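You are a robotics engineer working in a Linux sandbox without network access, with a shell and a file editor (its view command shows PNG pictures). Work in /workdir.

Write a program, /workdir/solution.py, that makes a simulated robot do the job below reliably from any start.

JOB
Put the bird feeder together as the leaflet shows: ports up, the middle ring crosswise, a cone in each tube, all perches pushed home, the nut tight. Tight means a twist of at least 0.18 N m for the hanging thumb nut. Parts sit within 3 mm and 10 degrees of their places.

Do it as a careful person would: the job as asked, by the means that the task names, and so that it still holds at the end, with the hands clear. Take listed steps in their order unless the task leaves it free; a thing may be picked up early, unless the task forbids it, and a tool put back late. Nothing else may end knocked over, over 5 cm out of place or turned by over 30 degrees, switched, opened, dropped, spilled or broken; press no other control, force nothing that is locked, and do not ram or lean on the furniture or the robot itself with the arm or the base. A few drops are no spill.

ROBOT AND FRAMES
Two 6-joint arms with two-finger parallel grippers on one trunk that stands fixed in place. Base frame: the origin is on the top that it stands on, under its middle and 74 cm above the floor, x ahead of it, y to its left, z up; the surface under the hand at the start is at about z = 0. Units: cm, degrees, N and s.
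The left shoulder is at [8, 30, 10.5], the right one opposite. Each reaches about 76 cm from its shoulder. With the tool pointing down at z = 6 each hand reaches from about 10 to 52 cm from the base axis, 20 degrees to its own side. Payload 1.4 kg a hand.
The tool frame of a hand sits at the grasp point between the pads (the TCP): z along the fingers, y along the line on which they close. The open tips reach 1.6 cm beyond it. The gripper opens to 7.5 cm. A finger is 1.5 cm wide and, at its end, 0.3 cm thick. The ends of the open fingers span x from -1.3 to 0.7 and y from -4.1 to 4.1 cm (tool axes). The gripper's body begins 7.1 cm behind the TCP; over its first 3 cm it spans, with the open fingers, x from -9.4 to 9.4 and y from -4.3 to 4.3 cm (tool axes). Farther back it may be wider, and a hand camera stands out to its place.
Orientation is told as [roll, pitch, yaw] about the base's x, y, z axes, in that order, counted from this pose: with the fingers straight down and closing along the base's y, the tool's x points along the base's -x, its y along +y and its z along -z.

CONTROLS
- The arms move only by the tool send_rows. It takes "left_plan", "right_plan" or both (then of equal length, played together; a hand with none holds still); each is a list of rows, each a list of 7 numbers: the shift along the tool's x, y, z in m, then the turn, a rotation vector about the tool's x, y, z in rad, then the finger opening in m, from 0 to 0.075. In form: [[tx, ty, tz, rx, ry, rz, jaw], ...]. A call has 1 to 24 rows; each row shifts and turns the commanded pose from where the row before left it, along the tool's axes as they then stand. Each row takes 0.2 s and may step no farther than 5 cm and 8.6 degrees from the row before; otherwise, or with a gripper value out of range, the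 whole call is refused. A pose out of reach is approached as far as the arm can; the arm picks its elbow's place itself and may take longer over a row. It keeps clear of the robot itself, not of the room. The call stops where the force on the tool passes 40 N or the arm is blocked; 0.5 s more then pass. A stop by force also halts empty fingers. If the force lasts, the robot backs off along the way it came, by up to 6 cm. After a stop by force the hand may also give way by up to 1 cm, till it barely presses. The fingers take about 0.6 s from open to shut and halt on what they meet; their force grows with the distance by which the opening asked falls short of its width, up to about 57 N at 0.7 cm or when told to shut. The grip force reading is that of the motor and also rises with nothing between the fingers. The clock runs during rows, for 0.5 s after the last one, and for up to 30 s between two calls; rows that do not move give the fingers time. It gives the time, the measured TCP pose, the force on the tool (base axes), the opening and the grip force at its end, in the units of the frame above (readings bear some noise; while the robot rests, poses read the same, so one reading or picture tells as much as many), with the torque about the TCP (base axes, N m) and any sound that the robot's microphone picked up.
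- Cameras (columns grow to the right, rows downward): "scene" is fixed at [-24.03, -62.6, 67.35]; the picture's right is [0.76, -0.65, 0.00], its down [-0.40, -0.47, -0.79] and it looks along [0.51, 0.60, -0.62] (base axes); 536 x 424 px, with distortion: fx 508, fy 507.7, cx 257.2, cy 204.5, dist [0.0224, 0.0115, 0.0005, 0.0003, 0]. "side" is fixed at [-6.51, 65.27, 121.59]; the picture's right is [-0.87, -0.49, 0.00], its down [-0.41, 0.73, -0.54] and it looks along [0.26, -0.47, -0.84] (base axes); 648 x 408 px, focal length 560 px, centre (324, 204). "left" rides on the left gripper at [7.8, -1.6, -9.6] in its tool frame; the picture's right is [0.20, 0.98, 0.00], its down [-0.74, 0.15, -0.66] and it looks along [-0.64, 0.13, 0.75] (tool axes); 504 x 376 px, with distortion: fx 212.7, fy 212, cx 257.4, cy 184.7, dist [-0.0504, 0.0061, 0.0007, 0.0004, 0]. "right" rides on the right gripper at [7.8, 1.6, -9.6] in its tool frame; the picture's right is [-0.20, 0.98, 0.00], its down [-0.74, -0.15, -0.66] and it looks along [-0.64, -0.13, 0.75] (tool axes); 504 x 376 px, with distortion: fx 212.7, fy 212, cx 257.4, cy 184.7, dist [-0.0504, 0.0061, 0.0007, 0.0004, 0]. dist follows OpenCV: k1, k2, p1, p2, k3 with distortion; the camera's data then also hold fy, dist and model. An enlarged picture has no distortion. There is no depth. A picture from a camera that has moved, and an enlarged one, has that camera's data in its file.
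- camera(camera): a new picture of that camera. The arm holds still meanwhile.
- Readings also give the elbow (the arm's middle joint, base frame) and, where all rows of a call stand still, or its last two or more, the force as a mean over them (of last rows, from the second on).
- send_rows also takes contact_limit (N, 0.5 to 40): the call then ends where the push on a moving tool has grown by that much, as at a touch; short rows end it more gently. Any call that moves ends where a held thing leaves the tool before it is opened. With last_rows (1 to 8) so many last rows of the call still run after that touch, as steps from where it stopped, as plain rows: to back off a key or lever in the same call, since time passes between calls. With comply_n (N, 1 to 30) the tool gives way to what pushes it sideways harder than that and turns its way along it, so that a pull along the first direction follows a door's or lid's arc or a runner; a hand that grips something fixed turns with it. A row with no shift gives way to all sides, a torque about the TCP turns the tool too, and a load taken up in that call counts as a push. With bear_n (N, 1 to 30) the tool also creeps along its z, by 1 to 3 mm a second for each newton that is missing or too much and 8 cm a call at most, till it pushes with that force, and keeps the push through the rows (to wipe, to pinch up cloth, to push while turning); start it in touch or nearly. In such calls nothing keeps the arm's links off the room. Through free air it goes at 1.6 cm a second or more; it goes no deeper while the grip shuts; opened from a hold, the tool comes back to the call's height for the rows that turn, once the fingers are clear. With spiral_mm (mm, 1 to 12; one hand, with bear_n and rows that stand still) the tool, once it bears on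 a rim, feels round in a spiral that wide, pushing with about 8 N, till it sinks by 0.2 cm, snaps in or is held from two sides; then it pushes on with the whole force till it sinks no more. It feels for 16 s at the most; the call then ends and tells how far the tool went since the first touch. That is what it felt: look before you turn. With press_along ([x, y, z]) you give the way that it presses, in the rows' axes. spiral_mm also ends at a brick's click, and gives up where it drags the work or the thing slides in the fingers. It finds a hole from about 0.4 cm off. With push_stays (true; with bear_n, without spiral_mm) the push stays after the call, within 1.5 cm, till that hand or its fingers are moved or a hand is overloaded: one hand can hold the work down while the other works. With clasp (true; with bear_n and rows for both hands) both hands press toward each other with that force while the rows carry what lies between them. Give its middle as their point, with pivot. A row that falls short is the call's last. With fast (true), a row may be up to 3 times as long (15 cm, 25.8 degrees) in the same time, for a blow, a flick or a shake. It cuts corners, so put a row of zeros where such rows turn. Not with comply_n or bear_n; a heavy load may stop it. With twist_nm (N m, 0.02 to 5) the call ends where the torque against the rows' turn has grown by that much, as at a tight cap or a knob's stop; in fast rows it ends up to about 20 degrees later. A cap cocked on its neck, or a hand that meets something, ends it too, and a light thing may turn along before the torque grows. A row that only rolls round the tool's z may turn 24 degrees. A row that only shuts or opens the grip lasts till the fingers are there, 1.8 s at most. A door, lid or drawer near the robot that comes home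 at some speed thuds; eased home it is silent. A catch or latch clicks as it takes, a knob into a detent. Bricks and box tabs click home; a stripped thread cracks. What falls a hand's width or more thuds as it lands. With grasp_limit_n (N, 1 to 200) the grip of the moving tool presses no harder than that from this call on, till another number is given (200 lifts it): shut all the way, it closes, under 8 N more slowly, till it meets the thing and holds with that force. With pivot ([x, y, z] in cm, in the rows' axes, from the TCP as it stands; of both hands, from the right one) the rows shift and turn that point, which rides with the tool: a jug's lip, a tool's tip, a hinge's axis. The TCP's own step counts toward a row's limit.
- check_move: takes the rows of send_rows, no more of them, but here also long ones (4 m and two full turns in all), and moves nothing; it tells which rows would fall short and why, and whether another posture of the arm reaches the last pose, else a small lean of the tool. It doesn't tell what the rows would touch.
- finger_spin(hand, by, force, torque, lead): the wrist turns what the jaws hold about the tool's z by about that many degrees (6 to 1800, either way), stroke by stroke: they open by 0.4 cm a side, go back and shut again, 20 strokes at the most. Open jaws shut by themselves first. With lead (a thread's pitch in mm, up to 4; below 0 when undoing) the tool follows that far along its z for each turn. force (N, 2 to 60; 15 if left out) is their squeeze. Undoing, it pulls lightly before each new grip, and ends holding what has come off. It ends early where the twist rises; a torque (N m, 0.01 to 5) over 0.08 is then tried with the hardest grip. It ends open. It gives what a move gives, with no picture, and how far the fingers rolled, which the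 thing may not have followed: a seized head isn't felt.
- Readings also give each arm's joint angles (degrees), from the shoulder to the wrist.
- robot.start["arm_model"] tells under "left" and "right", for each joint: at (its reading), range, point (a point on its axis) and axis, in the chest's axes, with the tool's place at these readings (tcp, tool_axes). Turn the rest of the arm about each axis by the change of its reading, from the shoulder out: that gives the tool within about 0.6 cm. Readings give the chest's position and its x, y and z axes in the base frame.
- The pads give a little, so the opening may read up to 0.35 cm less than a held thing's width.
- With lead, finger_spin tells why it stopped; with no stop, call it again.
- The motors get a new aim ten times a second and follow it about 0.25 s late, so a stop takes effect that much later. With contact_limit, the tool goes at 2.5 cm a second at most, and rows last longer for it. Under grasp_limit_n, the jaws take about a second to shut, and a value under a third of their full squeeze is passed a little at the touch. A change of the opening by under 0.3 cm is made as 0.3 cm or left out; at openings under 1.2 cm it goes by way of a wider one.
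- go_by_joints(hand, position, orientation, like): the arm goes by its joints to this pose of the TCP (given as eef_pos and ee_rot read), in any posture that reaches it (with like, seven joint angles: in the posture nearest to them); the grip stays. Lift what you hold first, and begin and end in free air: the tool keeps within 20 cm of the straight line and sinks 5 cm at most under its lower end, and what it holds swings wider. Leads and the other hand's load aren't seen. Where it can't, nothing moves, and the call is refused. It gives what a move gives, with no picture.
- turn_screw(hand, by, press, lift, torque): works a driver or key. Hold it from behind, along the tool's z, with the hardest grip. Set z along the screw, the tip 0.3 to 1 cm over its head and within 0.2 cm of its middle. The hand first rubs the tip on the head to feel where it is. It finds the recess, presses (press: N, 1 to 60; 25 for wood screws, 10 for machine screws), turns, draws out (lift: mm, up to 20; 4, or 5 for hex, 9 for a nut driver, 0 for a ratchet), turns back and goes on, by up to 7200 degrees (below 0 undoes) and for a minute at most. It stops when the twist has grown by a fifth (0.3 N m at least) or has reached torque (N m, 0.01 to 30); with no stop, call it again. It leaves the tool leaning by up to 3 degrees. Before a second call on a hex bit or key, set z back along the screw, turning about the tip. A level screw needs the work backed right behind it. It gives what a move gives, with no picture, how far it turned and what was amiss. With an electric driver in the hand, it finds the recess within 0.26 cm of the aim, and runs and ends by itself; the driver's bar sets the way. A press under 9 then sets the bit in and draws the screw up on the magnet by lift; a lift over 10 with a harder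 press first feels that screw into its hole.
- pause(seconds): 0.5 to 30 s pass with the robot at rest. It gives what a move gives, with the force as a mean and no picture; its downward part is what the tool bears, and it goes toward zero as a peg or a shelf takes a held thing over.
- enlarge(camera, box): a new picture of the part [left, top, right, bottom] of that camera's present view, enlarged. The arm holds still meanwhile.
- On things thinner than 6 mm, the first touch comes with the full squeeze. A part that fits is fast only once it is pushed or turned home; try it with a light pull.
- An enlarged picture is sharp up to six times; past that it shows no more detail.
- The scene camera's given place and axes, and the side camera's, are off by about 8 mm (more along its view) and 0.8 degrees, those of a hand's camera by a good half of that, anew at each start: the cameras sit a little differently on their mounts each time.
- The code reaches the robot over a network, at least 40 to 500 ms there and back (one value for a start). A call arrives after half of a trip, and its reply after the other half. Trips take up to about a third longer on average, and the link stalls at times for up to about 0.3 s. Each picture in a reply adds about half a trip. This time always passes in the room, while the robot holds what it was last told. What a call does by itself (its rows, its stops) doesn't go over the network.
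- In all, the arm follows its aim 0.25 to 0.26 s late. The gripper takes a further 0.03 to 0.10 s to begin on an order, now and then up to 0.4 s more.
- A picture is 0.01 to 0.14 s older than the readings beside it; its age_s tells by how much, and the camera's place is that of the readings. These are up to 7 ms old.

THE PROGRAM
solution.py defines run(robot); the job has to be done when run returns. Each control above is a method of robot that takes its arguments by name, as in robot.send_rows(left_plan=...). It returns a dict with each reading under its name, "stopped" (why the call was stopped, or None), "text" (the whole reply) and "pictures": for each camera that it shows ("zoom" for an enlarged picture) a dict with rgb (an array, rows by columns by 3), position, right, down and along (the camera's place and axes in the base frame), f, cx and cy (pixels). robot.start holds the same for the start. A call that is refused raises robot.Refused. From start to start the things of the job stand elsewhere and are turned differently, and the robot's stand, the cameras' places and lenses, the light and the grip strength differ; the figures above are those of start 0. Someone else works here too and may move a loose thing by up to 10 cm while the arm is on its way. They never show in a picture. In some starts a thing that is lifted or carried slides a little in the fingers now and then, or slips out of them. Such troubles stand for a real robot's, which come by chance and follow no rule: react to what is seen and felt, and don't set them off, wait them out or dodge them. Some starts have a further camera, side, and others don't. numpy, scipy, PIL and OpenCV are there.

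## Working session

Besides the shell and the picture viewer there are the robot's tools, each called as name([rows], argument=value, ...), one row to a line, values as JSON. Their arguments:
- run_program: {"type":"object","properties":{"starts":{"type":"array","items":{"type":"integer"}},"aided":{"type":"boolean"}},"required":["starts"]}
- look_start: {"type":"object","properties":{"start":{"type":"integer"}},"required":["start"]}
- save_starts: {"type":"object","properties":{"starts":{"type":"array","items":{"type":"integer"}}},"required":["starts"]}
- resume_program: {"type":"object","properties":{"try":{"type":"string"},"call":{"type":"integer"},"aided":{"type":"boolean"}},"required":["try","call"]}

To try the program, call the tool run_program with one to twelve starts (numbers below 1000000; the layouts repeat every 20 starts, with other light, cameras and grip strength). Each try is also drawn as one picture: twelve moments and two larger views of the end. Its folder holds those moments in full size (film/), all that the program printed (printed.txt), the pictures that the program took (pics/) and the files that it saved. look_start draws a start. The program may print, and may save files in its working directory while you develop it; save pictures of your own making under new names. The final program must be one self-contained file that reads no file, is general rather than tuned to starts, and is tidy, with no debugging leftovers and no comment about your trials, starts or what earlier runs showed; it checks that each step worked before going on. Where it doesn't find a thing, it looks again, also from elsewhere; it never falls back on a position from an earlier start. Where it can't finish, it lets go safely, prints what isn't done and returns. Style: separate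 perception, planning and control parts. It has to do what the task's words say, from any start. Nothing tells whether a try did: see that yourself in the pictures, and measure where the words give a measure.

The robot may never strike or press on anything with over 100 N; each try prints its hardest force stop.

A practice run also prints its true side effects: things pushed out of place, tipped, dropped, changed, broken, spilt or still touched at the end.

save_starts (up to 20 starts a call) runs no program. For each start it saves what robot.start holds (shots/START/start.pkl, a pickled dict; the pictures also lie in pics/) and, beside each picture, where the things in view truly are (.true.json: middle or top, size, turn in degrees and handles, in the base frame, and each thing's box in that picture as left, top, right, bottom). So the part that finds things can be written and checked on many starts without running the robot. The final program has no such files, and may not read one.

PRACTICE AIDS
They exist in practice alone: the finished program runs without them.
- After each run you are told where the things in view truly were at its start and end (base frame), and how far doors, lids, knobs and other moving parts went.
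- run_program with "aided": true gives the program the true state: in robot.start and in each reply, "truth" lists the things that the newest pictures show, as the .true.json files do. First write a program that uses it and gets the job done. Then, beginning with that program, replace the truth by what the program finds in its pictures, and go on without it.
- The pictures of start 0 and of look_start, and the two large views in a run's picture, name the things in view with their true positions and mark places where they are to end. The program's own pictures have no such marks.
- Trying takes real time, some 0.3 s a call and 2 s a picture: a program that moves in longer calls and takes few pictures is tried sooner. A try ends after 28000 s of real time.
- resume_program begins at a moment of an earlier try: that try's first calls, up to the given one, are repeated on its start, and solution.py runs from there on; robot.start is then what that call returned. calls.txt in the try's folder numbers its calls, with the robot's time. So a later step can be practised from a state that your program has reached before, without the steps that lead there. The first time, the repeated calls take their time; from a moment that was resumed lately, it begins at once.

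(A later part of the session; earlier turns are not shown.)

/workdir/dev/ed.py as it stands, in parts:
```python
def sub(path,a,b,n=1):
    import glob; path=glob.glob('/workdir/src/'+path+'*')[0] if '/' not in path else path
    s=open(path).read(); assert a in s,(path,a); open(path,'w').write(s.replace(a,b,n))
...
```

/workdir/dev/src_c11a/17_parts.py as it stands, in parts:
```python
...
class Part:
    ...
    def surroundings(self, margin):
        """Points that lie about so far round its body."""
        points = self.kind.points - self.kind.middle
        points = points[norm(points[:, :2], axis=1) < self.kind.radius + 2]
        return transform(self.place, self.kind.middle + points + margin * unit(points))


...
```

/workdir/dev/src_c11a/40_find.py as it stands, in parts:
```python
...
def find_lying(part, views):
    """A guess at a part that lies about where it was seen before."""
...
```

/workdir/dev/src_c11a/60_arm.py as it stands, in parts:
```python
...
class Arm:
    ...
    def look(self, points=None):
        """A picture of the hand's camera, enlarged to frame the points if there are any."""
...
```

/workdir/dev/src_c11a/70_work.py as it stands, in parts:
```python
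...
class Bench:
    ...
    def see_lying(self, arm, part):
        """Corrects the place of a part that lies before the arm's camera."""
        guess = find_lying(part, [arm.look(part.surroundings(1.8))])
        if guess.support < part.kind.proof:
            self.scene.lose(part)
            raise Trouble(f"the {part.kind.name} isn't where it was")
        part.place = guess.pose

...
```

```bash
cd /workdir && cat src/80_job.py
```

```text
# ======================================================================================
# The job
# ======================================================================================

ATTEMPTS = 8
MOST_STROKES = 45
TIGHT = 0.28                            # N m, well over what the nut needs
FLEX = 0.055                            # cm for each N by which two arms bend beyond their readings


class Assembly(Bench):
    """Builds the feeder in the order of the leaflet."""

    def __init__(self, robot):
        super().__init__(robot)
        self.over_rod = False           # whether a part has come near the rod since the last was seated
        self.skew = None                # how the two arms' reckonings differed when they last looked together

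    def loose(self, *kinds):
        """The loose parts of the first of these kinds of which there are any."""
        for _ in range(3):
            for kind in kinds:
                parts = [part for part in self.scene.parts if part.kind is kind and not part.tumbled]
                if parts:
                    return parts
            self.search()
        raise Trouble(f"no {kinds[0].name} to be found")

    def sight_socket(self, perch, ring, mouth, loose):
        """The socket's mouth as the perch's arm has to reckon it, and the perch's tip from there."""
        own = perch.carrier.look(np.r_[perch.points, [ring.middle]])
        other = ring.carrier.look(np.r_[perch.points, ring.surroundings(0)])
        seen_perch, seen_ring, self.skew = relate(perch, ring, own, other, None if loose else self.skew, loose)
        if seen_perch.support < 0.9 * PERCH.proof or seen_ring.support < RING.proof:
            raise Trouble("a perch and its ring aren't to be seen together")
        if loose:
            perch.place = seen_perch.pose
        e = inverse(seen_ring.pose @ mouth) @ seen_perch.pose; print("   rel", e[:3, 3], np.degrees(e[:2, 2]))  # DEV
        return seen_ring.pose @ mouth, (inverse(seen_ring.pose @ mouth) @ seen_perch.pose)[:3, 3]

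    def press(self, perch, socket, stages):
        """Presses the perch into the socket with one (force, depth) after the other."""
        pusher, holder = perch.carrier, perch.carrier.partner
        for force, depth in stages:
            tool = socket @ shift(-(depth + FLEX * force) * Z) @ inverse(perch.pose)
            pusher.exert(-force * socket[:3, 2], socket[:3, 3])
            holder.exert(force * socket[:3, 2], socket[:3, 3])
            play({pusher: pusher.path_through([tool]), holder: [holder.q_goal]}, 1)

    def start_perch(self, perch, ring, mouth):
        """Gets the perch's tip into the socket, whose pose it returns.

        A perch that slides right in under a light push hasn't been taken by the fit, so it is started anew.
        """
        pusher, socket, slides = perch.carrier, ring.place @ mouth, 0
        for attempt in range(12):
            pusher.settle(socket @ shift((0.8 if attempt else 1.3) * Z) @ inverse(perch.pose))
            socket, tip = self.sight_socket(perch, ring, mouth, True)
            if norm(tip[:2]) < 0.3:
                pusher.settle(socket @ shift(0.3 * Z) @ inverse(perch.pose), 0.1)
                self.press(perch, socket, [(0, 0.3), (4, 0.5)])
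                _, tip = self.sight_socket(perch, ring, mouth, False)
                if tip[2] < -0.95 and slides < 2:
                    slides += 1
                    self.press(perch, socket, [(0, 0), (0, -1), (0, -2)])
                    pusher.line(socket @ shift(PERCH_CLEAR * Z) @ inverse(perch.pose))
                elif norm(tip[:2]) < 0.18 and tip[2] < -0.16:
                    return socket
                else:
                    self.press(perch, socket, [(0, 0)])
        raise Trouble("a perch didn't find its socket")

    def measure_perch(self, ring, side):
        """How deep the perch is in its socket, as the free hand sees it; 0 if it isn't there."""
        arm, socket = ring.carrier.partner, ring.place @ socket_pose(side, 0)
        marks, eyes, depth = transform(socket, np.outer((0.5, 3, 5.5), Z)), [], 0
        blinds = [(RING.shape, ring.place), *hand_shapes(ring.carrier.place, ring.carrier.width)]

        def liking(eye):
            return 1 - 1.5 * abs(unit(eye - marks[2]) @ socket[:3, 2]) - any(norm(eye - used) < 8 for used in eyes)

        while len(eyes) < 2 and depth < PERCH_HOME:
            self.go(arm, lookout(Space(arm, self.scene), marks, (19, 27), liking, blinds), polite=False)
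            view = arm.look(np.r_[ring.surroundings(0.5), [transform(socket, 7 * Z)]])
            depth = max(depth, perch_depth(ring, side, view))
            eyes.append(view.eye)
        return depth

    def push_in(self, perch, socket, most):
        """Pushes a started perch in with up to that force and lets go of it. Returns where the hand did so."""
        pusher = perch.carrier
        most = min(most, *(arm.strength(socket[:3, 2], socket[:3, 3]) for arm in self.arms))
        print("   most", round(most, 1))  # DEV
        with suppress(Trouble):
            self.press(perch, socket, [(0.35 * most, 0.7), (0.6 * most, 1.1), (0.8 * most, 1.4), (most, 1.5),
                                       (0.5 * most, 1.5), (3, 1.5)])
        pusher.set_jaw(opening_for(PERCH))
        self.press(perch, socket, [(0, 1.5)])
        tool = pusher.goal
        self.let_go(perch, shift(-3 * tool[:3, 2]))
        return tool

    def push_home(self, perch, ring, side, socket):
        """Pushes a started perch in, and again harder while it is seen to stand out too far."""
        pusher, before = perch.carrier, ring.kind
        tool = self.push_in(perch, socket, PERCH_PUSH)
        self.scene.lose(perch)
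        ring.kind = RINGS[RINGS.index(before) + 1]
        for most in (31, 35, 35, None):
            depth = self.measure_perch(ring, side)
            if not depth:
                ring.kind = before
                raise Trouble("a perch isn't in its socket")
            if depth >= PERCH_HOME:
                return
            if most:
                self.go(pusher, pusher.chain.reach(tool @ shift(-3 * Z)), polite=False)
                pusher.set_jaw(opening_for(PERCH))
                pusher.settle(tool)
                self.grasp(pusher, perch)
                tool = self.push_in(perch, socket, most)
        print(f"Not done: a perch stands {10 * (SOCKET_DEPTH - depth):.0f} mm short of home.")

    def fit_perch(self, ring):
        """Fetches a perch with the other hand and pushes it home in a held ring."""
        holder, pusher = ring.carrier, ring.carrier.partner
        side = 180 if ring.kind is RING else 0
        perch = self.fetch([part for part in self.scene.parts if part.kind is PERCH], [pusher])
        if perch.pose[0, 2] > 0:
            about = shift(PERCH_LENGTH * Z) @ turn(X, 180)
            perch.pose, perch.origin = perch.pose @ about, perch.origin @ about
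        holder.set_jaw(0, grasp_limit_n=200)
        place, mouth = meeting(self.scene, ring, perch, side)
        self.go(holder, holder.chain.reach(place @ inverse(ring.pose)))
        self.see_held(ring)
        self.go(pusher, pusher.chain.reach(ring.place @ mouth @ shift(3 * Z) @ inverse(perch.pose)), polite=False)
        with pusher.backing_out():
            socket = self.start_perch(perch, ring, mouth)
        self.push_home(perch, ring, side, socket)

    def ready_ring(self):
        """A ring with both its perches."""
        if self.loose(*RINGS[::-1])[0].kind is not FULL_RING:
            self.loose(PERCH)
            ring = self.fetch(self.loose(*RINGS[::-1]), self.arms)
            while ring.kind is not FULL_RING:
                self.fit_perch(ring)

    def take_for_rod(self, kind, seat):
        """Gets such a part into a hand in a way that suits the rod; returns it and its yaw there."""
        for least in (0.28, 0, 0, 0):
            parts = self.loose(kind)
            if kind is NUT:
                self.inspect_nut(parts[0])
            if kind is FULL_RING and parts[0].carrier is None:
                if not self.inspect_ring(parts[0]) or parts[0].kind is not kind or parts[0].tumbled:
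                    raise Trouble("a ring doesn't stand there with both its perches")
            ways = threading_ways(self.scene, kind, self.scene.base.place @ seat)
            print("   ways", len(ways), round(ways[0][0], 2), ways[0][1].name, round(ways[0][3]))  # DEV
            if parts[0].carrier is None:
                ease, arm, part, part.pose, grasp, yaw = handiest(self.scene, parts, ways)
                if ease > least or ease > CHANCE.uniform(0.5, 1.2) * from_above(self.scene, parts, self.arms)[0]:
                    self.take(arm, part, part.pose @ grasp)
                    return part, yaw
                parts = [self.fetch(parts, self.arms)]
            places = (staging_place(self.scene, parts[0], arm, grasp) for _, arm, grasp, _ in ways[::8])
            place = next((place for place in places if place is not None), None)
            self.put(parts[0], spare_place(self.scene, parts[0]) if place is None else place)
        raise Trouble(f"no way to take the {kind.name} to the rod")

    def see_base(self, arm, angle=16):
        """Corrects the place of the base, which may have turned by up to that angle."""
        base = self.scene.base
        guess = find_stack(base, [arm.look(base.surroundings(2.5))], angle=angle)
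        if guess.support < BASE.proof:
            raise Trouble("the base isn't where it was")
        base.pose = shift(guess.pose[:3, 3] * (1, 1, 0)) @ turn(Z, heading(guess.pose[:3, 0]))

    def take_places(self, arm, tools):
        """Brings a hand to the first of its poses at the rod, and the other where it sees the rod from the side."""
        foot, postures = self.scene.base.place[:3, 3], [arm.chain.reach(tool) for tool in tools]
        self.make_way(arm, postures)
        self.go(arm, postures[0])

        def liking(eye):
            return (0.4 + 0.6 * abs(unit((eye - foot) * (1, 1, 0)) @ tools[0][:3, 1]) ** 2
                    - abs(eye[2] - ROD_TOP + 4) / 60 - max(0, 20 - norm((eye - foot)[:2])) / 15)

        marks = foot + np.r_[np.linspace(0 * Z, (ROD_TOP + 3) * Z, 12), ROD_TOP * Z + lattice(X, Y, 1.5, 1.5)]
        self.go(arm.partner, lookout(Space(arm.partner, self.scene, partner=postures), marks, (20, 32), liking), False)
        self.see_base(arm.partner)

    def sight_rod(self, part, height, skew=None):
        """The base's foot, by the rod at that height, as the arm that holds the part has to reckon it."""
        arm, base = part.carrier, self.scene.base
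        points = np.r_[part.surroundings(0.3), transform(base.place, np.outer((height, max(height - 5, 0)), Z))]
        own, other = arm.look(points), arm.partner.look(points)
        seen_part, seen_base, self.skew = relate(part, base, own, other, skew, height=height)
        if seen_part.support < 0.7 * part.kind.proof or seen_base.support < BASE.proof:
            raise Trouble(f"the {part.kind.name} and the rod aren't to be seen together")
        part.place = seen_part.pose
        foot = transform(seen_base.pose, height * Z) - height * Z
        print("   rel", part.place[:3, 3] - foot, np.degrees(part.place[:2, 2]))  # DEV
        return foot

    def thread(self, part, yaw):
        """Gets the held part onto the rod's tip. Returns the base's foot as its arm reckons it."""
        arm, foot, entry = part.carrier, self.scene.base.place[:3, 3], ROD_TOP - part.kind.bore
        trial = NUT_START + 0.3 if part.kind is NUT else entry - 0.8    # from there it comes off freely
        for attempt in range(8):
            arm.settle(holding(part, foot + (ROD_TOP + (0.5 if attempt else 1.2)) * Z, yaw))
            foot = self.sight_rod(part, ROD_TOP)
            if attempt and norm((part.place[:3, 3] - foot)[:2]) < 0.3:
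                arm.settle(holding(part, foot + (entry + 0.25) * Z, yaw), 0.1)
                arm.line(holding(part, foot + trial * Z, yaw), 2)
                if arm.lag[2] > 0.3:
                    arm.bear_down((2, 0), part.middle)
                rod, spot = self.sight_rod(part, ROD_TOP, self.skew), part.place[:3, 3]
                if norm((spot - rod)[:2]) < 0.6 and spot[2] < entry + min(foot[2] - 0.3, rod[2] - 0.2):
                    return foot
        raise Trouble(f"the {part.kind.name} didn't go over the rod")

    def feel_down(self, part, foot, heights, yaw):
        """Lowers a part from height to height; tells whether it went freely all the way."""
        for height in heights:
            part.carrier.line(holding(part, foot + height * Z, yaw), 5)
            if part.carrier.lag[2] > 0.55:
                print("   jam", height, part.carrier.lag)  # DEV
                return False
        return True

    def lower(self, part, foot, height, yaw, firmness=1.0):
        """Brings a threaded part down over the rod's shoulder to its seat at that height."""
        arm, start, force = part.carrier, part.place[2, 3] - foot[2], firmness * part.kind.press
        heights = np.arange(min(ROD_SHOULDER + 0.9, start), max(ROD_SHOULDER - 2.2, height + 0.8), -0.7)
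        for twist in (0, 6, -6, 12, -12):
            if self.feel_down(part, foot, heights, yaw + twist):
                break
        else:
            raise Trouble(f"the {part.kind.name} sticks on the rod")

        def sink(rise, speed):
            arm.line(holding(part, foot + min(height + rise, start) * Z, yaw + twist), speed)

        sink(1.1, 6)
        if part.kind is TUBE:
            foot = self.sight_rod(part, height)
        sink(0.7, 3)
        sink(0.3, 2)
        arm.exert(-min(force, 3) * Z, part.middle)
        sink(0.1, 2)
        arm.bear_down((0.6 * force, force, 0.4 * force, 0) if force > 3 else (0,), part.middle)

    def stroke(self, arm, spot, degrees, force):
        """Bears down on the gripped nut, so that the base stays put, and turns it; tells if it got tight."""
        arm.bear_down((0.4 * force, force), spot + Z)
        tight = arm.swing(spot, degrees, 25, twist_nm=TIGHT)
        print("   stroke", DEV.calls, tight, arm.lag, arm.force, arm.torque, [(t["centre"], t["yaw"], t["tilt"]) for t in DEV.true("base")])  # DEV
        arm.bear_down((0.4 * force, 0), spot + Z)
        return tight

    def leave(self, part):
        """Lets go of a part on the rod, where it has yet to be seen."""
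        self.scene.lose(part)
        self.scene.unchecked = Part(part.kind, inverse(self.scene.base.place) @ part.place)
        self.let_go(part, shift(-min(part.kind.width / 2 + 3.3, 6) * part.carrier.place[:3, 2]))

    def bring(self, kind, seat):
        """Fetches such a part and leaves it on the rod."""
        if self.scene.lost - self.unfound:
            self.search()
        if kind is FULL_RING:
            self.ready_ring()
        part, yaw = self.take_for_rod(kind, seat)
        arm, foot, height = part.carrier, self.scene.base.place[:3, 3], seat[2, 3]
        heights = np.linspace(ROD_TOP + 2.5, height, 5)
        yaws = stroke_range(self.scene, arm, inverse(part.pose), heights) if kind is NUT else [yaw]
        self.take_places(arm, [holding(part, foot + z * Z, yaws[0]) for z in heights]
                         + [holding(part, foot + height * Z, yaw) for yaw in yaws[::-6]])
        self.over_rod = True
        self.see_held(part)
        print("   palm", palm_gap(part).round(2))  # DEV
        with arm.backing_out():
            foot = self.thread(part, yaws[0])
            if height < ROD_TOP - 12 and palm_gap(part) < 0.6:
                raise Trouble(f"the {kind.name} sits too deep in the hand")
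            if kind is not NUT:
                self.lower(part, foot, height, yaw)
        if kind is NUT:
            arm.line(holding(part, foot + height * Z, yaws[0]), 2)
            self.stroke(arm, foot + height * Z, 0.7 * (yaws[-1] - yaws[0]), 7)
        self.leave(part)

    def reseat(self, kind, seat, place, firmness):
        """Takes hold of a part that is on the rod but off its seat, and presses it there."""
        _, arm, grasp, yaw = threading_ways(self.scene, kind, self.scene.base.place @ seat)[0]
        spin = yaw - heading(place[:3, 0])
        part = Part(kind, place @ turn(Z, spin - wrapped(spin, kind.period)))
        tool = shift(place[:3, 3]) @ turn(Z, heading(part.place[:3, 0])) @ grasp
        self.take_places(arm, [tool @ shift(-5 * Z), tool])
        with arm.backing_out():
            arm.settle(tool)
            self.grasp(arm, part)
        self.scene.parts.append(part)
        self.see_held(part)
        self.lower(part, self.sight_rod(part, seat[2, 3]), seat[2, 3], yaw, firmness)
        self.leave(part)

    def see_threaded(self, kind, seat):
        """The pose of such a part on the rod, or None. Unless it is plainly seated, more views are taken."""
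        base = self.scene.base
        part = Part(kind, base.place @ seat)
        marks = np.r_[part.middle + lattice(X, Y, kind.radius, kind.radius), [part.middle + 4 * Z, base.middle]]
        for count in (1, 2):
            views = [view for arm in self.arms for view in self.views_of(
                arm, marks, (17, 32), lambda eye: 1 - abs(unit(eye - part.middle)[2] - 0.3) / 3, count)]
            if not views:
                raise Trouble("the rod can't be seen")
            guess = find_threaded(part, base, views)
            place = guess.pose if guess.support > max(kind.proof, 0.39) and tint(kind, guess.pose, views) > 0.25 else None
            if place is not None and is_seated(kind, inverse(part.place) @ place):
                break
        self.scene.unchecked = None if place is None else Part(kind, inverse(base.place) @ place)
        return place

    def mount(self, kind, height, angle):
        """Puts such a part on the rod, unless it is there already, and sees to it that it sits right."""
        base, seat = self.scene.base, shift(height * Z) @ turn(Z, angle)
        if not self.over_rod or not self.scene.lost[pieces_of(kind)[0]] or self.see_threaded(kind, seat) is None:
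            self.bring(kind, seat)
        for firmness in (1.4, 1.8, 2.2):
            self.see_base(max(self.arms, key=lambda arm: norm(arm.place[:2, 3] - base.middle[:2])))
            place = self.see_threaded(kind, seat)
            print("   TRUE", [(t["name"][-5:], t["centre"], t["yaw"], t["tilt"]) for t in sorted(DEV.truth or [], key=lambda t: -t["centre"][2] - 99 * ("base" in t["name"])) if norm(t["centre"][:2] - base.middle[:2]) < 3][:3])  # DEV
            if place is None:
                break
            if is_seated(kind, inverse(base.place @ seat) @ place):
                self.scene.pile(kind, seat, place[2, 3] - height)
                self.over_rod = False
                return
            self.reseat(kind, seat, place, firmness)
        raise Trouble(f"the {kind.name} isn't on its seat")

    def tighten(self):
        """Screws the nut down, stroke by stroke, till it is tight on the washer."""
        base = self.scene.base
        options = [(stroke_range(self.scene, arm, grasp_of(NUT, 0, tilt), (NUT_SEAT, NUT_START)), arm, tilt)
                   for arm in self.arms for tilt in (60, 52, 68)]
        yaws, arm, tilt = max(options, key=lambda option: len(option[0]))
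        spot = transform(base.place, (NUT_SEAT + NUT_START) / 2 * Z)
        print("   strokes", arm.name, tilt, yaws[0], yaws[-1])  # DEV
        self.take_places(arm, [grasp_of(NUT, yaw, tilt, spot) for yaw in np.linspace(yaws[-1], yaws[0], 7)])
        stops, weight = 0, 16
        for _ in range(MOST_STROKES):
            views = [arm.look(spot + cube(2.5, 2.5))]
            arm.swing(spot, yaws[0] - heading(arm.goal[:3, 2]))
            nut, gap = find_screwed_nut(spot, base, views + [arm.look(spot + cube(2.5, 2.5))])
            if nut.support < NUT.proof:
                raise Trouble("the nut isn't to be seen on the rod")
            spot, down = nut.pose[:3, 3], gap - self.scene.rise < 0.3
            arm.settle(grasp_of(NUT, yaws[0], tilt, spot), 0.12)
            arm.set_jaw(0, grasp_limit_n=40)
            stops = stops + 1 if self.stroke(arm, spot, yaws[-1] - yaws[0], weight if down else 7) else 0
            arm.set_jaw(opening_for(NUT))
            if _ % 5 == 4: DEV.check(self, "stroke%d" % _)  # DEV
            if down:
                before = heading(base.place[:3, 0])
                self.see_base(arm.partner, 90)
                if abs(wrapped(heading(base.place[:3, 0]) - before, 180)) > 12:     # it has turned along
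                    weight = min(weight + 4, 26)
            if stops > 1:
                DEV.nut = arm, spot, yaws, tilt  # DEV
                arm.set_jaw(OPEN)
                if not down:
                    raise Trouble("the nut sticks above the washer")
                return
        raise Trouble("the nut doesn't get tight")

    def free_hands(self):
        """Sets down what the hands hold."""
        for arm in self.arms:
            part, arm.push = self.scene.held_by(arm), NO_PUSH
            if part is None or arm.width < 0.3 or arm.jaw:
                arm.set_jaw(max(arm.jaw, arm.width + 1.8))
                self.scene.lose(part)
            elif norm((part.middle - self.scene.base.middle)[:2]) < 1.5 and part.place[2, 3] < ROD_TOP - 0.3:
                self.leave(part)
            else:
                part.reset_in_hand()
                self.put(part, spare_place(self.scene, part) if part.kind in RINGS else part.origin)
            arm.jaw = OPEN

    def persist(self, step, *arguments):
        """Does a step; after trouble it frees the hands, finds the base anew and does the step again."""
        for attempt in range(ATTEMPTS):
            try:
                if attempt and self.surveyed:
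                    self.free_hands()
                    self.square_up()
                return step(*arguments)
            except Trouble as trouble:
                print("!!", DEV.calls, trouble)  # DEV
                DEV.check(self, "trouble")  # DEV
                last = trouble
        raise last

    def withdraw(self):
        """Frees both hands and takes them clear of the feeder."""
        for _ in range(3):
            with suppress(Trouble):
                self.free_hands()
        for arm in self.arms:
            with suppress(Trouble):
                self.go(arm, arm.home)


def run(robot):
    job = Assembly(robot)
    steps = [("finding the parts", job.survey), ("finding the rod", job.square_up),
             *((f"mounting a {step[0].name}", job.mount, *step) for step in LEAFLET),
             ("tightening the nut", job.tighten)]
    try:
        while steps:
            job.persist(*steps[0][1:])
            del steps[0]
        print("The feeder is put together and its nut is tight.")
    except Trouble as trouble:
        print(f"Stopped, as {trouble}. Not done: {', '.join(step[0] for step in steps)}.")
    if job.scene:
        job.withdraw()
```

```bash
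cd /workdir && cat src/50_space.py && cat dev/devlog.py
```

```text
# ======================================================================================
# Planning: free space and paths
# ======================================================================================

def balls(points, radius):
    spheres = np.full((np.size(points) // 3, 4), float(radius))
    spheres[:, :3] = points
    return spheres


def rod_of_balls(start, end, count, radius):
    return balls(start + np.arange(count)[:, None] / (count - 1) * (end - start), radius)


FINGER_BALLS = balls(np.r_[FINGERS[1].marks[::5], FINGERS[1].sample(30)], 0.15)
PALM_BALLS = np.r_[
    balls(np.linspace((-8.9, -3.8, -6.7), (-8.9, 3.8, -6.7), 13), 0.5),
    balls(list(itertools.product((-7.9, -4.4, -0.9), (-2.8, 0, 2.8), [-8.0])), 1.8),
    balls(np.linspace((-4.4, 0, -11), (-4.4, 0, -18), 3), 3.2),
    balls([(-8, 0, -10.5)], 1.8)]
PLATE = np.array(list(itertools.product((-2, 2), (-9, -6, 6, 9), [-5.8])))


class Body:
    """An arm in one posture, as balls: where it truly is, or where its motors' readings put it."""

    def __init__(self, arm, q, opening=OPEN, told=False):
        links = arm.motors.links(q - arm.offsets) if told else arm.chain.links(q)
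        self.tool, (foot, shoulder, elbow, wrist, cross, _), axes = links
        camera = arm.mount[:3, 3]
        finger = FINGER_BALLS + [0, opening / 2, 0, 0]
        gripper = np.vstack([finger, finger * [1, -1, 1, 1], PALM_BALLS, balls(camera, 1.6),
                             balls(camera - (0.4, 0, 1.6), 1.9), rod_of_balls((-1, 0, -11.7), camera, 6, 0.7)])
        gripper[:, :3] = transform(self.tool, gripper[:, :3])
        motor = ((cross - wrist) @ axes[4]) * axes[4]
        self.fingers = gripper[:2 * len(finger)]
        self.hand = np.vstack([self.fingers[::5], gripper[2 * len(finger):], balls(wrist, 5),
                               rod_of_balls(cross + 0.2 * motor, cross + 0.8 * motor, 2, 3.9)])
        self.moving = np.vstack([self.hand, balls(elbow, 6), rod_of_balls(elbow + 3 * Z, wrist, 8, 5)])
        self.upper = np.vstack([balls(foot + PLATE, 3.8 if told else 2), balls([foot - 2 * Z, shoulder - 1.6 * Z], 5.6),
                                rod_of_balls(shoulder, elbow, 10, 4.6)])
        self.all = np.vstack([self.moving, self.upper])


def gap_between(first, second):
    return (cdist(first[:, :3], second[:, :3]) - first[:, 3:] - second[:, 3]).min()


def arms_gap(arm, q, other_q):
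    """How far two arms are apart, in truth and by the readings that the robot itself goes by."""
    return min(gap_between(Body(arm, q, arm.opening, told).all,
                           Body(arm.partner, other_q, arm.partner.opening, told).all) for told in (False, True))


TRUNK_BALLS = np.r_[balls(np.linspace((0, 0, 8), (0, 0, 60), 20), 3), balls((0, 0, 2), 6.5)]
LEVERS = np.array([45, 45, 40, 28, 22, 13])     # about how far a joint moves the hand, per radian
FAR = 5.0


def travel(start, goal):
    return norm((goal - start) * LEVERS)


def screened(points, eye, spheres):
    """Which of the points the balls hide from the eye."""
    rays, centres = points - eye, spheres[:, :3] - eye
    along = np.clip(unit(rays) @ centres.T, 0, norm(rays, axis=1, keepdims=True))
    return np.any(np.sum(centres ** 2, 1) - 2 * along * (unit(rays) @ centres.T) + along ** 2 < spheres[:, 3] ** 2, 1)


class Space:
    """The room that one arm has among the things, and beside the other arm in the given postures."""

    def __init__(self, arm, scene, without=(), partner=None):
        self.arm, self.scene, other = arm, scene, arm.partner
        parts = [part for part in scene.parts if part not in without]
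        carriers = (None, other) if partner is None else (None,)
        things = [scene.fixtures] + [part.points for part in parts if part.carrier in carriers]
        if scene.base in parts and scene.unchecked:
            things.append(transform(scene.base.place, scene.unchecked.points))
        self.things = cKDTree(np.concatenate(things))
        self.robot = [np.concatenate([TRUNK_BALLS] + [Body(other, q, other.opening, told).all
                                                      for q in ([other.q] if partner is None else partner)])
                      for told in (False, True)]
        self.load = np.concatenate([np.zeros((0, 3))] + [transform(part.pose, part.kind.points)
                                                         for part in parts if part.carrier is arm])

    def gap(self, spheres):
        """How far the balls are from all things, up to FAR."""
        return self.things.query(spheres[:, :3], distance_upper_bound=2 * FAR + 1)[0] - spheres[:, 3]

    def gaps(self, q, opening=None):
        """How far the arm and its load are from the robot itself, from the table and from the things."""
        opening = self.arm.opening if opening is None else opening
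        body = Body(self.arm, q, opening)
        load = balls(transform(body.tool, self.load[::3]), 0.1)
        own = min(gap_between(np.vstack([body.hand, load]), body.upper),
                  gap_between(np.vstack([body.moving, load]), self.robot[False]))
        if own < FAR + 2:
            told = Body(self.arm, q, opening, True)
            own = min(own + 0.5, gap_between(told.hand, told.upper), gap_between(told.moving, self.robot[True]))
        moving = np.vstack([body.moving, body.fingers, load, body.upper[-6:]])
        floor = moving[:, 2] - moving[:, 3] + 0.3
        floor -= self.scene.level(moving) if floor.min() < FAR else 0
        return np.minimum(FAR, (own - 0.6, floor.min(), self.gap(moving).min()))

    def clearance(self, q, opening=None):
        return self.gaps(q, opening).min()

    def advance(self, start, goal, needs):
        """The last posture on the straight way to the goal that keeps the clearance needs(q)."""
        way, gone, last = max(travel(start, goal), 1e-6), 0, start
        while last is not goal:
            q = start + (goal - start) * gone / way if gone < way else goal
            spare = self.clearance(q) - needs(q)
            if spare < 0:
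                break
            last, gone = q, gone + 0.6 + 0.8 * spare
        return last

    def route(self, start, goal, margin):
        """Joint waypoints of a free way to the goal, or None. Grows a tree from either end."""
        ends = [(q, self.clearance(q) - 0.3) for q in (start, goal)]

        def needs(q):
            return min(margin, *(gap + 0.04 * margin * travel(end, q) for end, gap in ends))

        if self.advance(start, goal, needs) is goal:
            return [goal]
        chain, trees = self.arm.chain, [[[start]], [[goal]]]
        for attempt in range(700):
            spot = start + (goal - start) * CHANCE.random()
            spot += CHANCE.normal(size=6) * CHANCE.uniform(2, min(8 + attempt / 6, 35)) / LEVERS
            spot, branches = np.clip(spot, chain.low + 0.05, chain.high - 0.05), {}
            for k in (attempt % 2, 1 - attempt % 2):
                branch = min(trees[k], key=lambda way: travel(way[-1], spot))
                end = self.advance(branch[-1], spot, needs)
                branches[k] = branch + [end if end is spot else 0.2 * branch[-1] + 0.8 * end]
                if end is not spot and travel(branch[-1], end) < 1.5:
                    break
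                trees[k].append(branches[k])
                spot = branches[k][-1]
            if len(branches) == 2 and branches[0][-1] is branches[1][-1]:
                return self.shortened(branches[0] + branches[1][-2::-1], needs)[1:]
        return None

    def shortened(self, way, needs):
        """Cuts the corners of a way, and leaves out the waypoints that aren't needed."""
        for _ in range(12 * len(way)):
            if len(way) < 3:
                break
            k = CHANCE.integers(1, len(way) - 1)
            before, after = way[k - 1], way[k + 1]
            inner = CHANCE.dirichlet((1, 4, 1)) @ way[k - 1:k + 2]
            if self.advance(before, after, needs) is after:
                del way[k]
            elif self.advance(inner, after, needs) is after and self.advance(inner, before, needs) is before:
                way[k] = inner
        return way

    def comfort(self, tool, opening=None, clearance=0.0):
        """From 0 to 1, how far a pose is from joint limits and from touching; 0 if it won't do."""
        q = self.arm.chain.reach(tool)
        if q is None:
            return 0
        rooms = self.gaps(q, opening) - clearance
        roominess = np.prod(np.minimum((0.3, 0.7, 0.1) + rooms * (0.4, 0.5, 0.6), 1))
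        return 0 if rooms.min() < 0 else roominess * np.clip(0.3 + self.arm.chain.ease(q) / 25, 0.1, 1)

import pickle as _pk, time as _time, io as _io, base64 as _b64, zlib as _zl, traceback as _tb
class _Dev:
    def __init__(s): s.views=[]; s.moves=[]; s.tag=''; s.truth=None; s.calls=0; s.t0=_time.time(); s.reply=None; s.fits=[]; s.notes=[]; s.checks={}; s.arms=[]
    def view(s,arm,view,reply):
        s.calls+=1; view.h=arm.name if arm else 'fixed'; view.tag=s.tag; view.call=s.calls; view.truth=s.truth=reply.get('truth')
        view.hands=[(a.place,a.width) for a in ((arm,arm.partner) if arm else ())]
        view.index=len(s.views); s.views.append({k:(s.spool(v) if k=='rgb' else v) for k,v in view.__dict__.items() if k not in('blinds','edges','grain','hsv','free') and not k.startswith('_')})
    def spool(s,rgb):
        data=cv2.imencode('.png',rgb)[1].tobytes()
        with open('views.bin','ab') as f: at=f.tell(); f.write(data)
        return at,len(data)
    def move(s,arm,plan,options,reply):
        s.calls+=1; s.truth=reply.get('truth'); s.reply=reply
        s.moves.append(dict(call=s.calls,h=arm.name,tag=s.tag,opt=options,aim=arm.aim,told=arm.told,q=arm.q,q_goal=arm.q_goal,pose=arm.place,goal=arm.goal,d={k:v for k,v in reply.items() if k!='pictures'}))
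        extra=[l for l in reply['text'].split('\n') if not l.startswith(('left_','right_','chest','time_s','left joints allow','right joints allow','stops so far'))]
        if extra: print('   [%d]'%s.calls,arm.name,' | '.join(extra)[:200])
    def fit(s,guesses,views,marks):
        rec=dict(tag=s.tag,call=s.calls,poses=[g.pose for g in guesses],support=[g.support for g in guesses],views=[])
        for j,v in enumerate(views):
            px=[];su=[]
            for i,g in enumerate(guesses):
                m=marks[i*len(views)+j]
                if len(m)>2:
                    _,p,n,ga=project_marks(g.shape,g.pose,m,v); px.append(p); su.append(nearest_edges(v,p,n,np.hypot(.02*norm(ga,axis=1),.9))[1])
            rec['views'].append((getattr(v,'index',None),v.pose,np.concatenate(px).astype(np.float32) if px else np.zeros((0,2)),np.concatenate(su).astype(np.float16) if px else np.zeros(0)))
        s.fits.append(rec)
    def true(s,word):
        return [t for t in s.truth or [] if word in t['name']]
    def check(s,job,label):
        job.label=label; G=globals(); names={id(v):k for k,v in G.items() if isinstance(v,(Kind,Shape)) or (isinstance(v,type) and v.__module__==Kind.__module__)}
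        class P(_pk.Pickler):
            def persistent_id(p,o): return 'robot' if o is job.robot else names.get(id(o))
        for v in [a.lens for a in job.arms]+list(job.fixed.values()): v.rgb=v.rgb*0; v.__dict__.pop('hsv',0)
        f=_io.BytesIO(); P(f).dump(job); s.checks[s.calls]=(label,_b64.b64encode(_zl.compress(f.getvalue())).decode()); s.tag=label
        print('== call',s.calls,label,'t=%.0f'%(s.reply['time_s'] if s.reply else 0),'real',round(_time.time()-s.t0))
    def restore(s,robot):
        G=globals()
        if 'STATE' not in G: return None
        class U(_pk.Unpickler):
            def persistent_load(u,k): return robot if k=='robot' else G[k]
        job=U(_io.BytesIO(_zl.decompress(_b64.b64decode(STATE[1])))).load(); s.arms=job.arms; s.calls=STATE[0]
        job.__dict__.setdefault('skew',None); sc=job.scene
        if sc and not hasattr(sc,'forks'):
            sc.unchecked,sc.rise,sc.forks=None,0,[]; sc.mounted=[Part(k,shift(h*Z)@turn(Z,a)) for (k,h,a),_ in zip(LEAFLET,sc.mounted)]; sc.note_fixtures()
        return job
    def save(s,job=None):
        arms=[dict(name=a.name,offsets=a.offsets,camera=a.camera,mount=a.mount,chain=a.chain.__dict__,motors=a.motors.__dict__) for a in s.arms]
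        _pk.dump(dict(views=s.views,moves=s.moves,arms=arms,fits=s.fits,notes=s.notes,checks=s.checks),open('log.pkl','wb')); print('real',round(_time.time()-s.t0),'cpu',round(_time.process_time()),'calls',s.calls,'pics',len(s.views))
DEV=_Dev()
_print=print; _lines=[]
def print(*a,**k):
    f=_io.StringIO(); _print(*a,file=f); _lines.append(f.getvalue())
    if __name__=='sol': _print(*a)
    else: open('dev.txt','a').write(f.getvalue())
np.set_printoptions(precision=2,suppress=True,linewidth=200)
def run(robot):
    try: main(robot)
    except Exception: print(_tb.format_exc())
    DEV.save(); _print(''.join([l for l in _lines if l.startswith('==')][-1:]+[l[:110].strip()+'\n' for l in _lines if l.startswith('!!')][-4:]),''.join(_lines)[-160:])
```

```bash
cd /workdir/dev && PYTHONPATH=. python3 - <<'E'
from ed import *
sub('70','''        guess = find_lying(part, [arm.look(part.surroundings(1.8))])
        if guess.support < part.kind.proof:''','''        guess = find_lying(part, [arm.look(part.surroundings(1.8))])
        if guess.support < max(part.kind.proof, 0.42):''')
E
cd /workdir; sed -n 1,170p src/10_geometry.py
```

```text
# ======================================================================================
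# Geometry and kinematics
# ======================================================================================

X, Y, Z = np.eye(3)
FINGERS_DOWN = np.diag([-1.0, 1.0, -1.0, 1.0])
JOINTS = [0, 1, 3, 4, 5, 6]         # the six real joints among the seven readings
UPRIGHT_ARM = np.radians([0, 0, 90, 90, 90, 0])
HAND_WEIGHT_AT = (-4, 0, -14)
SAG_PER_CM = np.array([0, 0.01, 0.017, 0.03, 0.075, 0])
COMPLIANCE = 0.01 / np.array([350, 380, 380, 20, 20, 20])       # radians for each N cm
norm = np.linalg.norm


def unit(v):
    return v / np.maximum(norm(v, axis=-1, keepdims=True), 1e-12)


def rotation(vector):
    return cv2.Rodrigues(np.asarray(vector, float))[0]


def rotation_vector(matrix):
    return Rotation.from_matrix(matrix).as_rotvec()


def make_pose(matrix=np.eye(3), position=(0, 0, 0)):
    pose = np.eye(4)
    pose[:3, :3], pose[:3, 3] = matrix, position
    return pose


def shift(vector):
    return make_pose(position=vector)


def turn(axis, degrees):
    return make_pose(rotation(np.radians(degrees) * axis))


def inverse(pose):
    return make_pose(pose[:3, :3].T, -pose[:3, :3].T @ pose[:3, 3])


def transform(pose, points):
    return np.asarray(points) @ pose[:3, :3].T + pose[:3, 3]


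def nudged(pose, step):
    """The pose shifted by step[:3] and turned about its own origin by step[3:] (outer axes)."""
    return make_pose(rotation(step[3:]) @ pose[:3, :3], pose[:3, 3] + step[:3])


def difference(goal, pose):
    """The step that nudges pose to goal."""
    return np.r_[goal[:3, 3] - pose[:3, 3], rotation_vector(goal[:3, :3] @ pose[:3, :3].T)]


def orthonormal(columns):
    u, _, v = np.linalg.svd(np.transpose(columns))
    return u @ v


def heading(vector):
    return np.degrees(np.arctan2(vector[1], vector[0]))


def direction(degrees):
    return turn(Z, degrees)[:3, 0]


def wrapped(degrees, period=360):
    return (degrees + period / 2) % period - period / 2


def angle_between(a, b):
    return np.degrees(np.arccos(np.clip(unit(a) @ unit(b), -1, 1)))


def hand_pose(position, azimuth, tilt):
    """A tool that closes level and leans from straight down toward the azimuth."""
    return shift(position) @ turn(Z, azimuth) @ turn(Y, -tilt) @ FINGERS_DOWN


class Chain:
    """Kinematics of one arm, kept for its upper arm upright and its fingers straight down."""

    def __init__(self, model, chest):
        self.zero = np.radians(model["at"])[JOINTS]
        self.low, self.high = np.radians(model["range"])[JOINTS].T
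        self.points = np.array(model["point"])[JOINTS] + chest
        self.axes = unit(np.array(model["axis"])[JOINTS])
        self.tool = make_pose(orthonormal(model["tool_axes"]), np.array(model["tcp"]) + chest)
        self.tool, self.points, self.axes = self.links(UPRIGHT_ARM)
        self.zero = UPRIGHT_ARM

    def move(self, change):
        """Stands the whole arm elsewhere."""
        self.points, self.tool = transform(change, self.points), change @ self.tool
        self.axes = self.axes @ change[:3, :3].T

    def links(self, q):
        """The tool's pose, a point on each joint's axis, and those axes."""
        matrix, origin = np.eye(3), np.zeros(3)
        points, axes = np.empty((2, 6, 3))
        for i, angle in enumerate(q - self.zero):
            points[i], axes[i] = matrix @ self.points[i] + origin, matrix @ self.axes[i]
            matrix = matrix @ rotation(self.axes[i] * angle)
            origin = points[i] - matrix @ self.points[i]
        return make_pose(matrix, origin) @ self.tool, points, axes

    def forward(self, q):
        return self.links(q)[0]

    def jacobian(self, q, rider=np.eye(4)):
        """The pose of a frame that rides on the tool, and how each joint nudges it."""
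        pose, points, axes = self.links(q)
        pose = pose @ rider
        return pose, np.vstack([np.cross(axes, pose[:3, 3] - points).T, axes.T])

    def sag(self, q):
        """How far the hand's weight bends each joint beyond its motor."""
        levers = -self.jacobian(q, shift(HAND_WEIGHT_AT))[1][2]
        return np.radians(SAG_PER_CM * levers)

    def strain(self, q, force, rider):
        """How far each joint's command has to lead for the tool to exert that force at the rider."""
        return COMPLIANCE * (force @ self.jacobian(q, rider)[1][:3])

    def solve(self, goal, seed):
        """Joint angles near the seed that give the pose, limits aside; None if there are none."""
        q, scale = np.array(seed, float), np.array([0.05, 0.05, 0.05, 1, 1, 1])
        for _ in range(25):
            pose, jacobian = self.jacobian(q)
            error, jacobian = difference(goal, pose) * scale, jacobian * scale[:, None]
            if norm(error) < 2e-5:
                return q
            step = np.linalg.solve(jacobian.T @ jacobian + 1e-4 * np.eye(6), jacobian.T @ error)
            q += step * min(1, 0.6 / np.abs(step).max())
        return None

    def margin(self, q):
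        """Degrees left to the nearest joint limit."""
        return np.degrees(min((q - self.low).min(), (self.high - q).min()))

    def ease(self, q):
        """The same, where a tightly folded elbow counts as a limit too."""
        return min(self.margin(q), np.degrees(q[2]) - 22)

    def reach(self, goal, margin=2):
        """Elbow-up joint angles for the pose, or None if it is out of reach."""
        foot, shoulder, elbow, wrist, cross, _ = self.points
        drop = wrist[2] - cross[2]
        centre = transform(goal @ inverse(self.tool), wrist - drop * Z) - foot
        swing = turn(Z, heading(centre))[:3, :3]
        bend = swing.T @ goal[:3, :3] @ self.tool[:3, :3].T
        pitch = np.arctan2(bend[0, 2], bend[2, 2])
        roll, spin = np.arcsin(np.clip(-bend[1, 2], -1, 1)), np.arctan2(bend[1, 0], bend[1, 1])
        span = centre @ swing + drop * rotation(pitch * Y)[:, 2] + foot - shoulder
        span, upper, fore = (complex(v[2], v[0]) for v in (span, elbow - shoulder, wrist - elbow))
        cosine = (abs(span) ** 2 + abs(upper) ** 2 - abs(fore) ** 2) / (2 * abs(span * upper))
        if abs(cosine) > 0.99:
            return None
        lean = np.angle(span / upper) - np.arccos(cosine)
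        slope = np.angle((span - upper * np.exp(1j * lean)) / fore)
        angles = [np.radians(heading(centre)), lean, slope - lean, pitch - slope, roll, spin]
        q = self.zero + np.sum(self.axes * [Z, Y, Y, Y, X, Z], 1) * angles
        return self.solve(goal, q) if self.margin(q) >= margin else None
```

```bash
cd /workdir && cat src/60_arm.py
```

```text
# ======================================================================================
# Control: the arms
# ======================================================================================

MAX_ROWS = 24
FRICTION_LAG = np.radians([0.1, 0.1, 0.07, 0.25, 0.28, 0.3])
NO_PUSH = np.zeros(3), np.eye(4)
PACE = np.array([40, 40, 35, 30, 25, 25])                       # cm of way that a radian counts for


def eased(count):
    """Fractions of a move that start and end gently."""
    t = np.arange(1, count + 1) / count
    return t if count < 4 else 0.5 * t + 0.25 * (1 - np.cos(np.pi * t))


def take_picture(robot, camera, box):
    """A camera's view, or that box of it enlarged."""
    reply = robot.camera(camera=camera) if box is None else robot.enlarge(camera=camera, box=box)
    DEV.last = reply  # DEV
    return View(reply["pictures"][camera if box is None else "zoom"])


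def play(paths, rest=0, **options):
    """Leads each arm through its true joint angles, then rests; tells if a wanted touch ended it."""
    aims = {arm: arm.aims_for(path, 3 if options.get("fast") else 1) for arm, path in paths.items()}
    count = max(map(len, aims.values())) - 1 + rest
    aims = {arm: poses + poses[-1:] * (count + 1 - len(poses)) for arm, poses in aims.items()}
    lead = next(iter(aims))
    for first in range(0, count, MAX_ROWS):
        legs = {arm: poses[first:first + MAX_ROWS + 1] for arm, poses in aims.items()}
        plans = {arm.name + "_plan": arm.rows_for(leg) for arm, leg in legs.items()}
        try:
            reply = lead.robot.send_rows(**plans, **options)
        except lead.robot.Refused as refusal:
            for arm in legs:
                arm.q_goal = arm.q
            raise Trouble(f"a move was refused: {refusal}") from refusal
        lead.read(reply)
        lead.partner.read(reply)
        stop = reply["stopped"] or ("out of reach" if "out of reach" in reply["text"] else None)
        for arm, leg in legs.items():
            arm.aim = leg[-1]
            if reply["stopped"] or f"{arm.name} hand out of reach" in reply["text"]:
                arm.halted(leg, reply["text"])
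        DEV.move(lead, plans, options, reply)  # DEV
        if stop and "twist_nm" in options and ("torque" in stop or "twist" in stop):
            return True
        for arm in (lead, lead.partner):
            if stop and f"({arm.name} hand): the held thing left" in stop and arm.jaw < OPEN:
                arm.set_jaw(OPEN)
        if stop:
            raise Trouble(f"the {lead.name} arm was stopped: {stop}")
    return False


class Arm:
    """Moves one arm in true poses, by way of what its motors have to read for them."""

    def __init__(self, robot, name):
        start = robot.start
        self.robot, self.name = robot, name
        self.motors = Chain(start["arm_model"][name], start["chest position"])
        self.chain = copy.copy(self.motors)
        self.offsets = np.zeros(6)
        self.partner = None
        self.read(start)
        self.aim = self.told            # the commanded pose, as the motors tell poses
        self.home = self.q_goal = self.q
        self.lead = np.zeros(6)         # how far the command runs ahead, against friction
        self.push = NO_PUSH             # the force that it exerts, and where on the tool
        self.jaw = OPEN
        self.lens = View(start["pictures"][name])
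        self.greys = []                 # the colours in which its camera has shown the fingers
        self.camera = self.mount = inverse(self.told) @ self.lens.pose

    def read(self, reply):
        angles = Rotation.from_euler("xyz", reply[self.name + "_ee_rot"], degrees=True)
        self.told = make_pose(angles.as_matrix(), reply[self.name + "_eef_pos"]) @ FINGERS_DOWN
        self.q_told = np.radians(reply[self.name + "_joint angles"])[JOINTS]
        self.q_told = self.joints_for(self.told)
        self.width = reply[self.name + "_gripper_width"]
        self.force = np.array(reply.get(self.name + "_mean force", reply[self.name + "_force"]))
        self.torque = np.array(reply[self.name + "_wrist_torque"])

    def joints_for(self, told):
        q = self.motors.solve(told, self.q_told)
        return self.q_told if q is None else q

    def true_joints(self, q_told):
        return q_told + self.offsets + self.motors.sag(q_told)

    def told_for(self, q):
        return self.motors.forward(q - self.offsets - self.motors.sag(q - self.offsets))

    @property
    def q(self):
        return self.true_joints(self.q_told)

    @property
    def place(self):
        return self.chain.forward(self.q)

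    @property
    def goal(self):
        return self.chain.forward(self.q_goal)

    @property
    def calibrated(self):
        return self.offsets.any()

    @property
    def foot(self):
        return self.chain.points[0]

    @property
    def opening(self):
        return max(self.width, self.jaw)

    @property
    def lag(self):
        """How far something keeps the hand from its goal."""
        return self.place[:3, 3] - self.goal[:3, 3]

    def grips(self, part):
        return self.jaw == 0 and -0.45 < self.width - part.kind.width < 0.16

    def adopt(self, offsets, camera, foot):
        """Takes on a calibration."""
        self.q_goal = self.q_goal + offsets - self.offsets
        self.offsets, self.camera = offsets, camera
        self.chain = copy.copy(self.motors)
        self.chain.low, self.chain.high = self.motors.low + offsets, self.motors.high + offsets
        self.chain.move(shift(foot))

    def prospect(self, tool, opening=OPEN):
        """The view, without a picture of its own, that the camera would have from that pose."""
        view = copy.copy(self.lens)
        view.pose, view.blinds = tool @ self.camera, hand_shapes(tool, opening)
        return view

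    def look(self, points=None):
        """A picture of the hand's camera, enlarged to frame the points if there are any."""
        view = take_picture(self.robot, self.name, None if points is None else self.prospect(self.place).frame(points))
        view.q, view.hand, view.width = self.q_told, self.name, self.width
        self.locate(view)
        view.blinds += hand_shapes(self.partner.place, self.partner.width)
        if points is None:
            self.greys.append(view.finger_colour)
        view.gain = FINGER_GREY / np.median(self.greys, axis=0)
        DEV.view(self, view, DEV.last)  # DEV
        return view

    def locate(self, view):
        tool = self.chain.forward(self.true_joints(view.q))
        view.pose, view.blinds = tool @ self.camera, hand_shapes(tool, view.width)

    def aims_for(self, path, stride):
        """The commanded poses, from the present one on, that lead through the joint angles."""
        aims, before, (force, rider) = [self.aim], self.q, self.push
        for q in path:
            share = np.clip((q - before) / np.radians(0.1), -1, 1)
            self.lead = self.lead * (1 - np.abs(share)) + FRICTION_LAG * share
            self.q_goal = before = q
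            q = np.clip(q + self.lead + self.chain.strain(q, force, rider), self.chain.low + 0.02, self.chain.high - 0.02)
            step = difference(self.told_for(q), aims[-1])
            pieces = int(max(norm(step[:3]) / 4.8, norm(step[3:]) / np.radians(8.3)) / stride) + 1
            aims += [nudged(aims[-1], step * (k + 1) / pieces) for k in range(pieces)]
        return aims

    def rows_for(self, aims):
        steps = [inverse(a) @ b for a, b in zip(aims, aims[1:])]
        return [np.r_[step[:3, 3] / 100, rotation_vector(step[:3, :3]), self.jaw / 100].round(9).tolist()
                for step in steps]

    def halted(self, leg, text):
        """Finds the commanded pose again after a stop on the way through these aims."""
        self.aim, self.q_goal = self.told, self.q
        self.lead, self.push = np.zeros(6), NO_PUSH
        if "on the row's line" in text:
            line = [nudged(a, t * difference(b, a)) for a, b in zip(leg, leg[1:])
                    for t in np.linspace(0, 1, 20)]
            self.aim = min(line, key=lambda aim: norm(difference(aim, self.told) / doubt(1, 10)))

    def sweep(self, waypoints, speed=22, rest=1):
        """Goes by the joints through the waypoints, at about that many cm a second."""
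        path, q = [], self.q_goal
        for goal in waypoints:
            way = np.abs((goal - q) * PACE).max()
            path += [q + (goal - q) * t for t in eased(int(way / (0.2 * speed)) + 1)]
            q = goal
        return play({self: path}, rest)

    def path_through(self, poses):
        q, path = self.q_goal, []
        for pose in poses:
            solved = self.chain.solve(pose, q)
            q = q if solved is None else solved
            path.append(q)
        return path

    def line(self, goal, speed=8, rest=0, **options):
        """Goes straight to a pose, at about that many cm a second."""
        start, step = self.goal, difference(goal, self.goal)
        count = int(max(norm(step[:3]), 20 * norm(step[3:])) / (0.2 * speed)) + 1
        return play({self: self.path_through(nudged(start, step * t) for t in eased(count))}, rest, **options)

    def swing(self, spot, degrees, speed=35, **options):
        """Goes round the vertical through the spot, at about that many degrees a second."""
        start = shift(-spot) @ self.goal
        poses = [shift(spot) @ turn(Z, degrees * t) @ start for t in eased(int(abs(degrees) / (0.2 * speed)) + 1)]
        return play({self: self.path_through(poses)}, **options)

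    def anchor(self):
        """In free air the hand rests near its commanded pose; takes that up anew, and says so, if it doesn't."""
        astray = norm(difference(self.aim, self.told) / doubt(1.5, 3)) > 1
        if astray:
            print("   ASTRAY", DEV.calls, self.name, difference(self.aim, self.told) / doubt(1, 1))  # DEV
            self.aim, self.q_goal, self.lead = self.told, self.q, np.zeros(6)
        return astray

    def trim(self):
        """After a move through free air: learns from how far the arm has ended off its goal."""
        miss = difference(self.told, self.told_for(self.q_goal))
        if self.anchor():
            return np.inf
        self.aim = nudged(self.aim, miss * np.repeat([0.4, 0.2], 3))
        return norm(miss[:3])

    def settle(self, goal, within=0.15, tries=3):
        """Goes straight to a pose in free air, and again while it ends too far off."""
        free = self.force[2]
        for _ in range(tries):
            self.line(goal, 6)
            if self.force[2] > free + 13 and self.lag[2] > 0.35:
                raise Trouble(f"the {self.name} hand has come down on something")
            if self.trim() < within:
                break

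    def touch_down(self, goal):
        """Comes down to a pose in small steps, or till something bears the hand."""
        self.line(shift(0.8 * Z) @ goal, 5)
        free = self.force[2]
        for height in (0.5, 0.25, 0.05, -0.1):
            self.line(shift(height * Z) @ goal)
            print("   down", height, round(self.force[2] - free, 1), self.lag)  # DEV
            if self.force[2] > free + 6:
                break

    @contextmanager
    def backing_out(self):
        """Takes the hand straight back to where it is now if there is trouble."""
        start = self.goal
        try:
            yield
        except Trouble:
            self.push = self.partner.push = NO_PUSH
            with suppress(Trouble):
                self.line(start, 4)
            raise

    def exert(self, force, point):
        """From the next move on, the hand pushes with that force at that point."""
        self.push = force, shift(transform(inverse(self.goal), point))

    def strength(self, way, point):
        """The most force that it can exert that way at the point, as its command may lead only so far."""
        strain = self.chain.strain(self.q_goal, way, shift(transform(inverse(self.goal), point)))
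        lead = difference(self.chain.forward(self.q_goal + strain), self.goal)
        return min(10.5 / norm(lead[:3]), np.radians(22.5) / norm(lead[3:]))

    def bear_down(self, forces, point):
        """Presses down at the point with one of the forces after the other."""
        for force in forces:
            self.exert(-force * Z, point)
            play({self: [self.q_goal]})

    def set_jaw(self, opening, **options):
        self.jaw = min(OPEN, opening)
        return play({self: []}, 1, **options)
```

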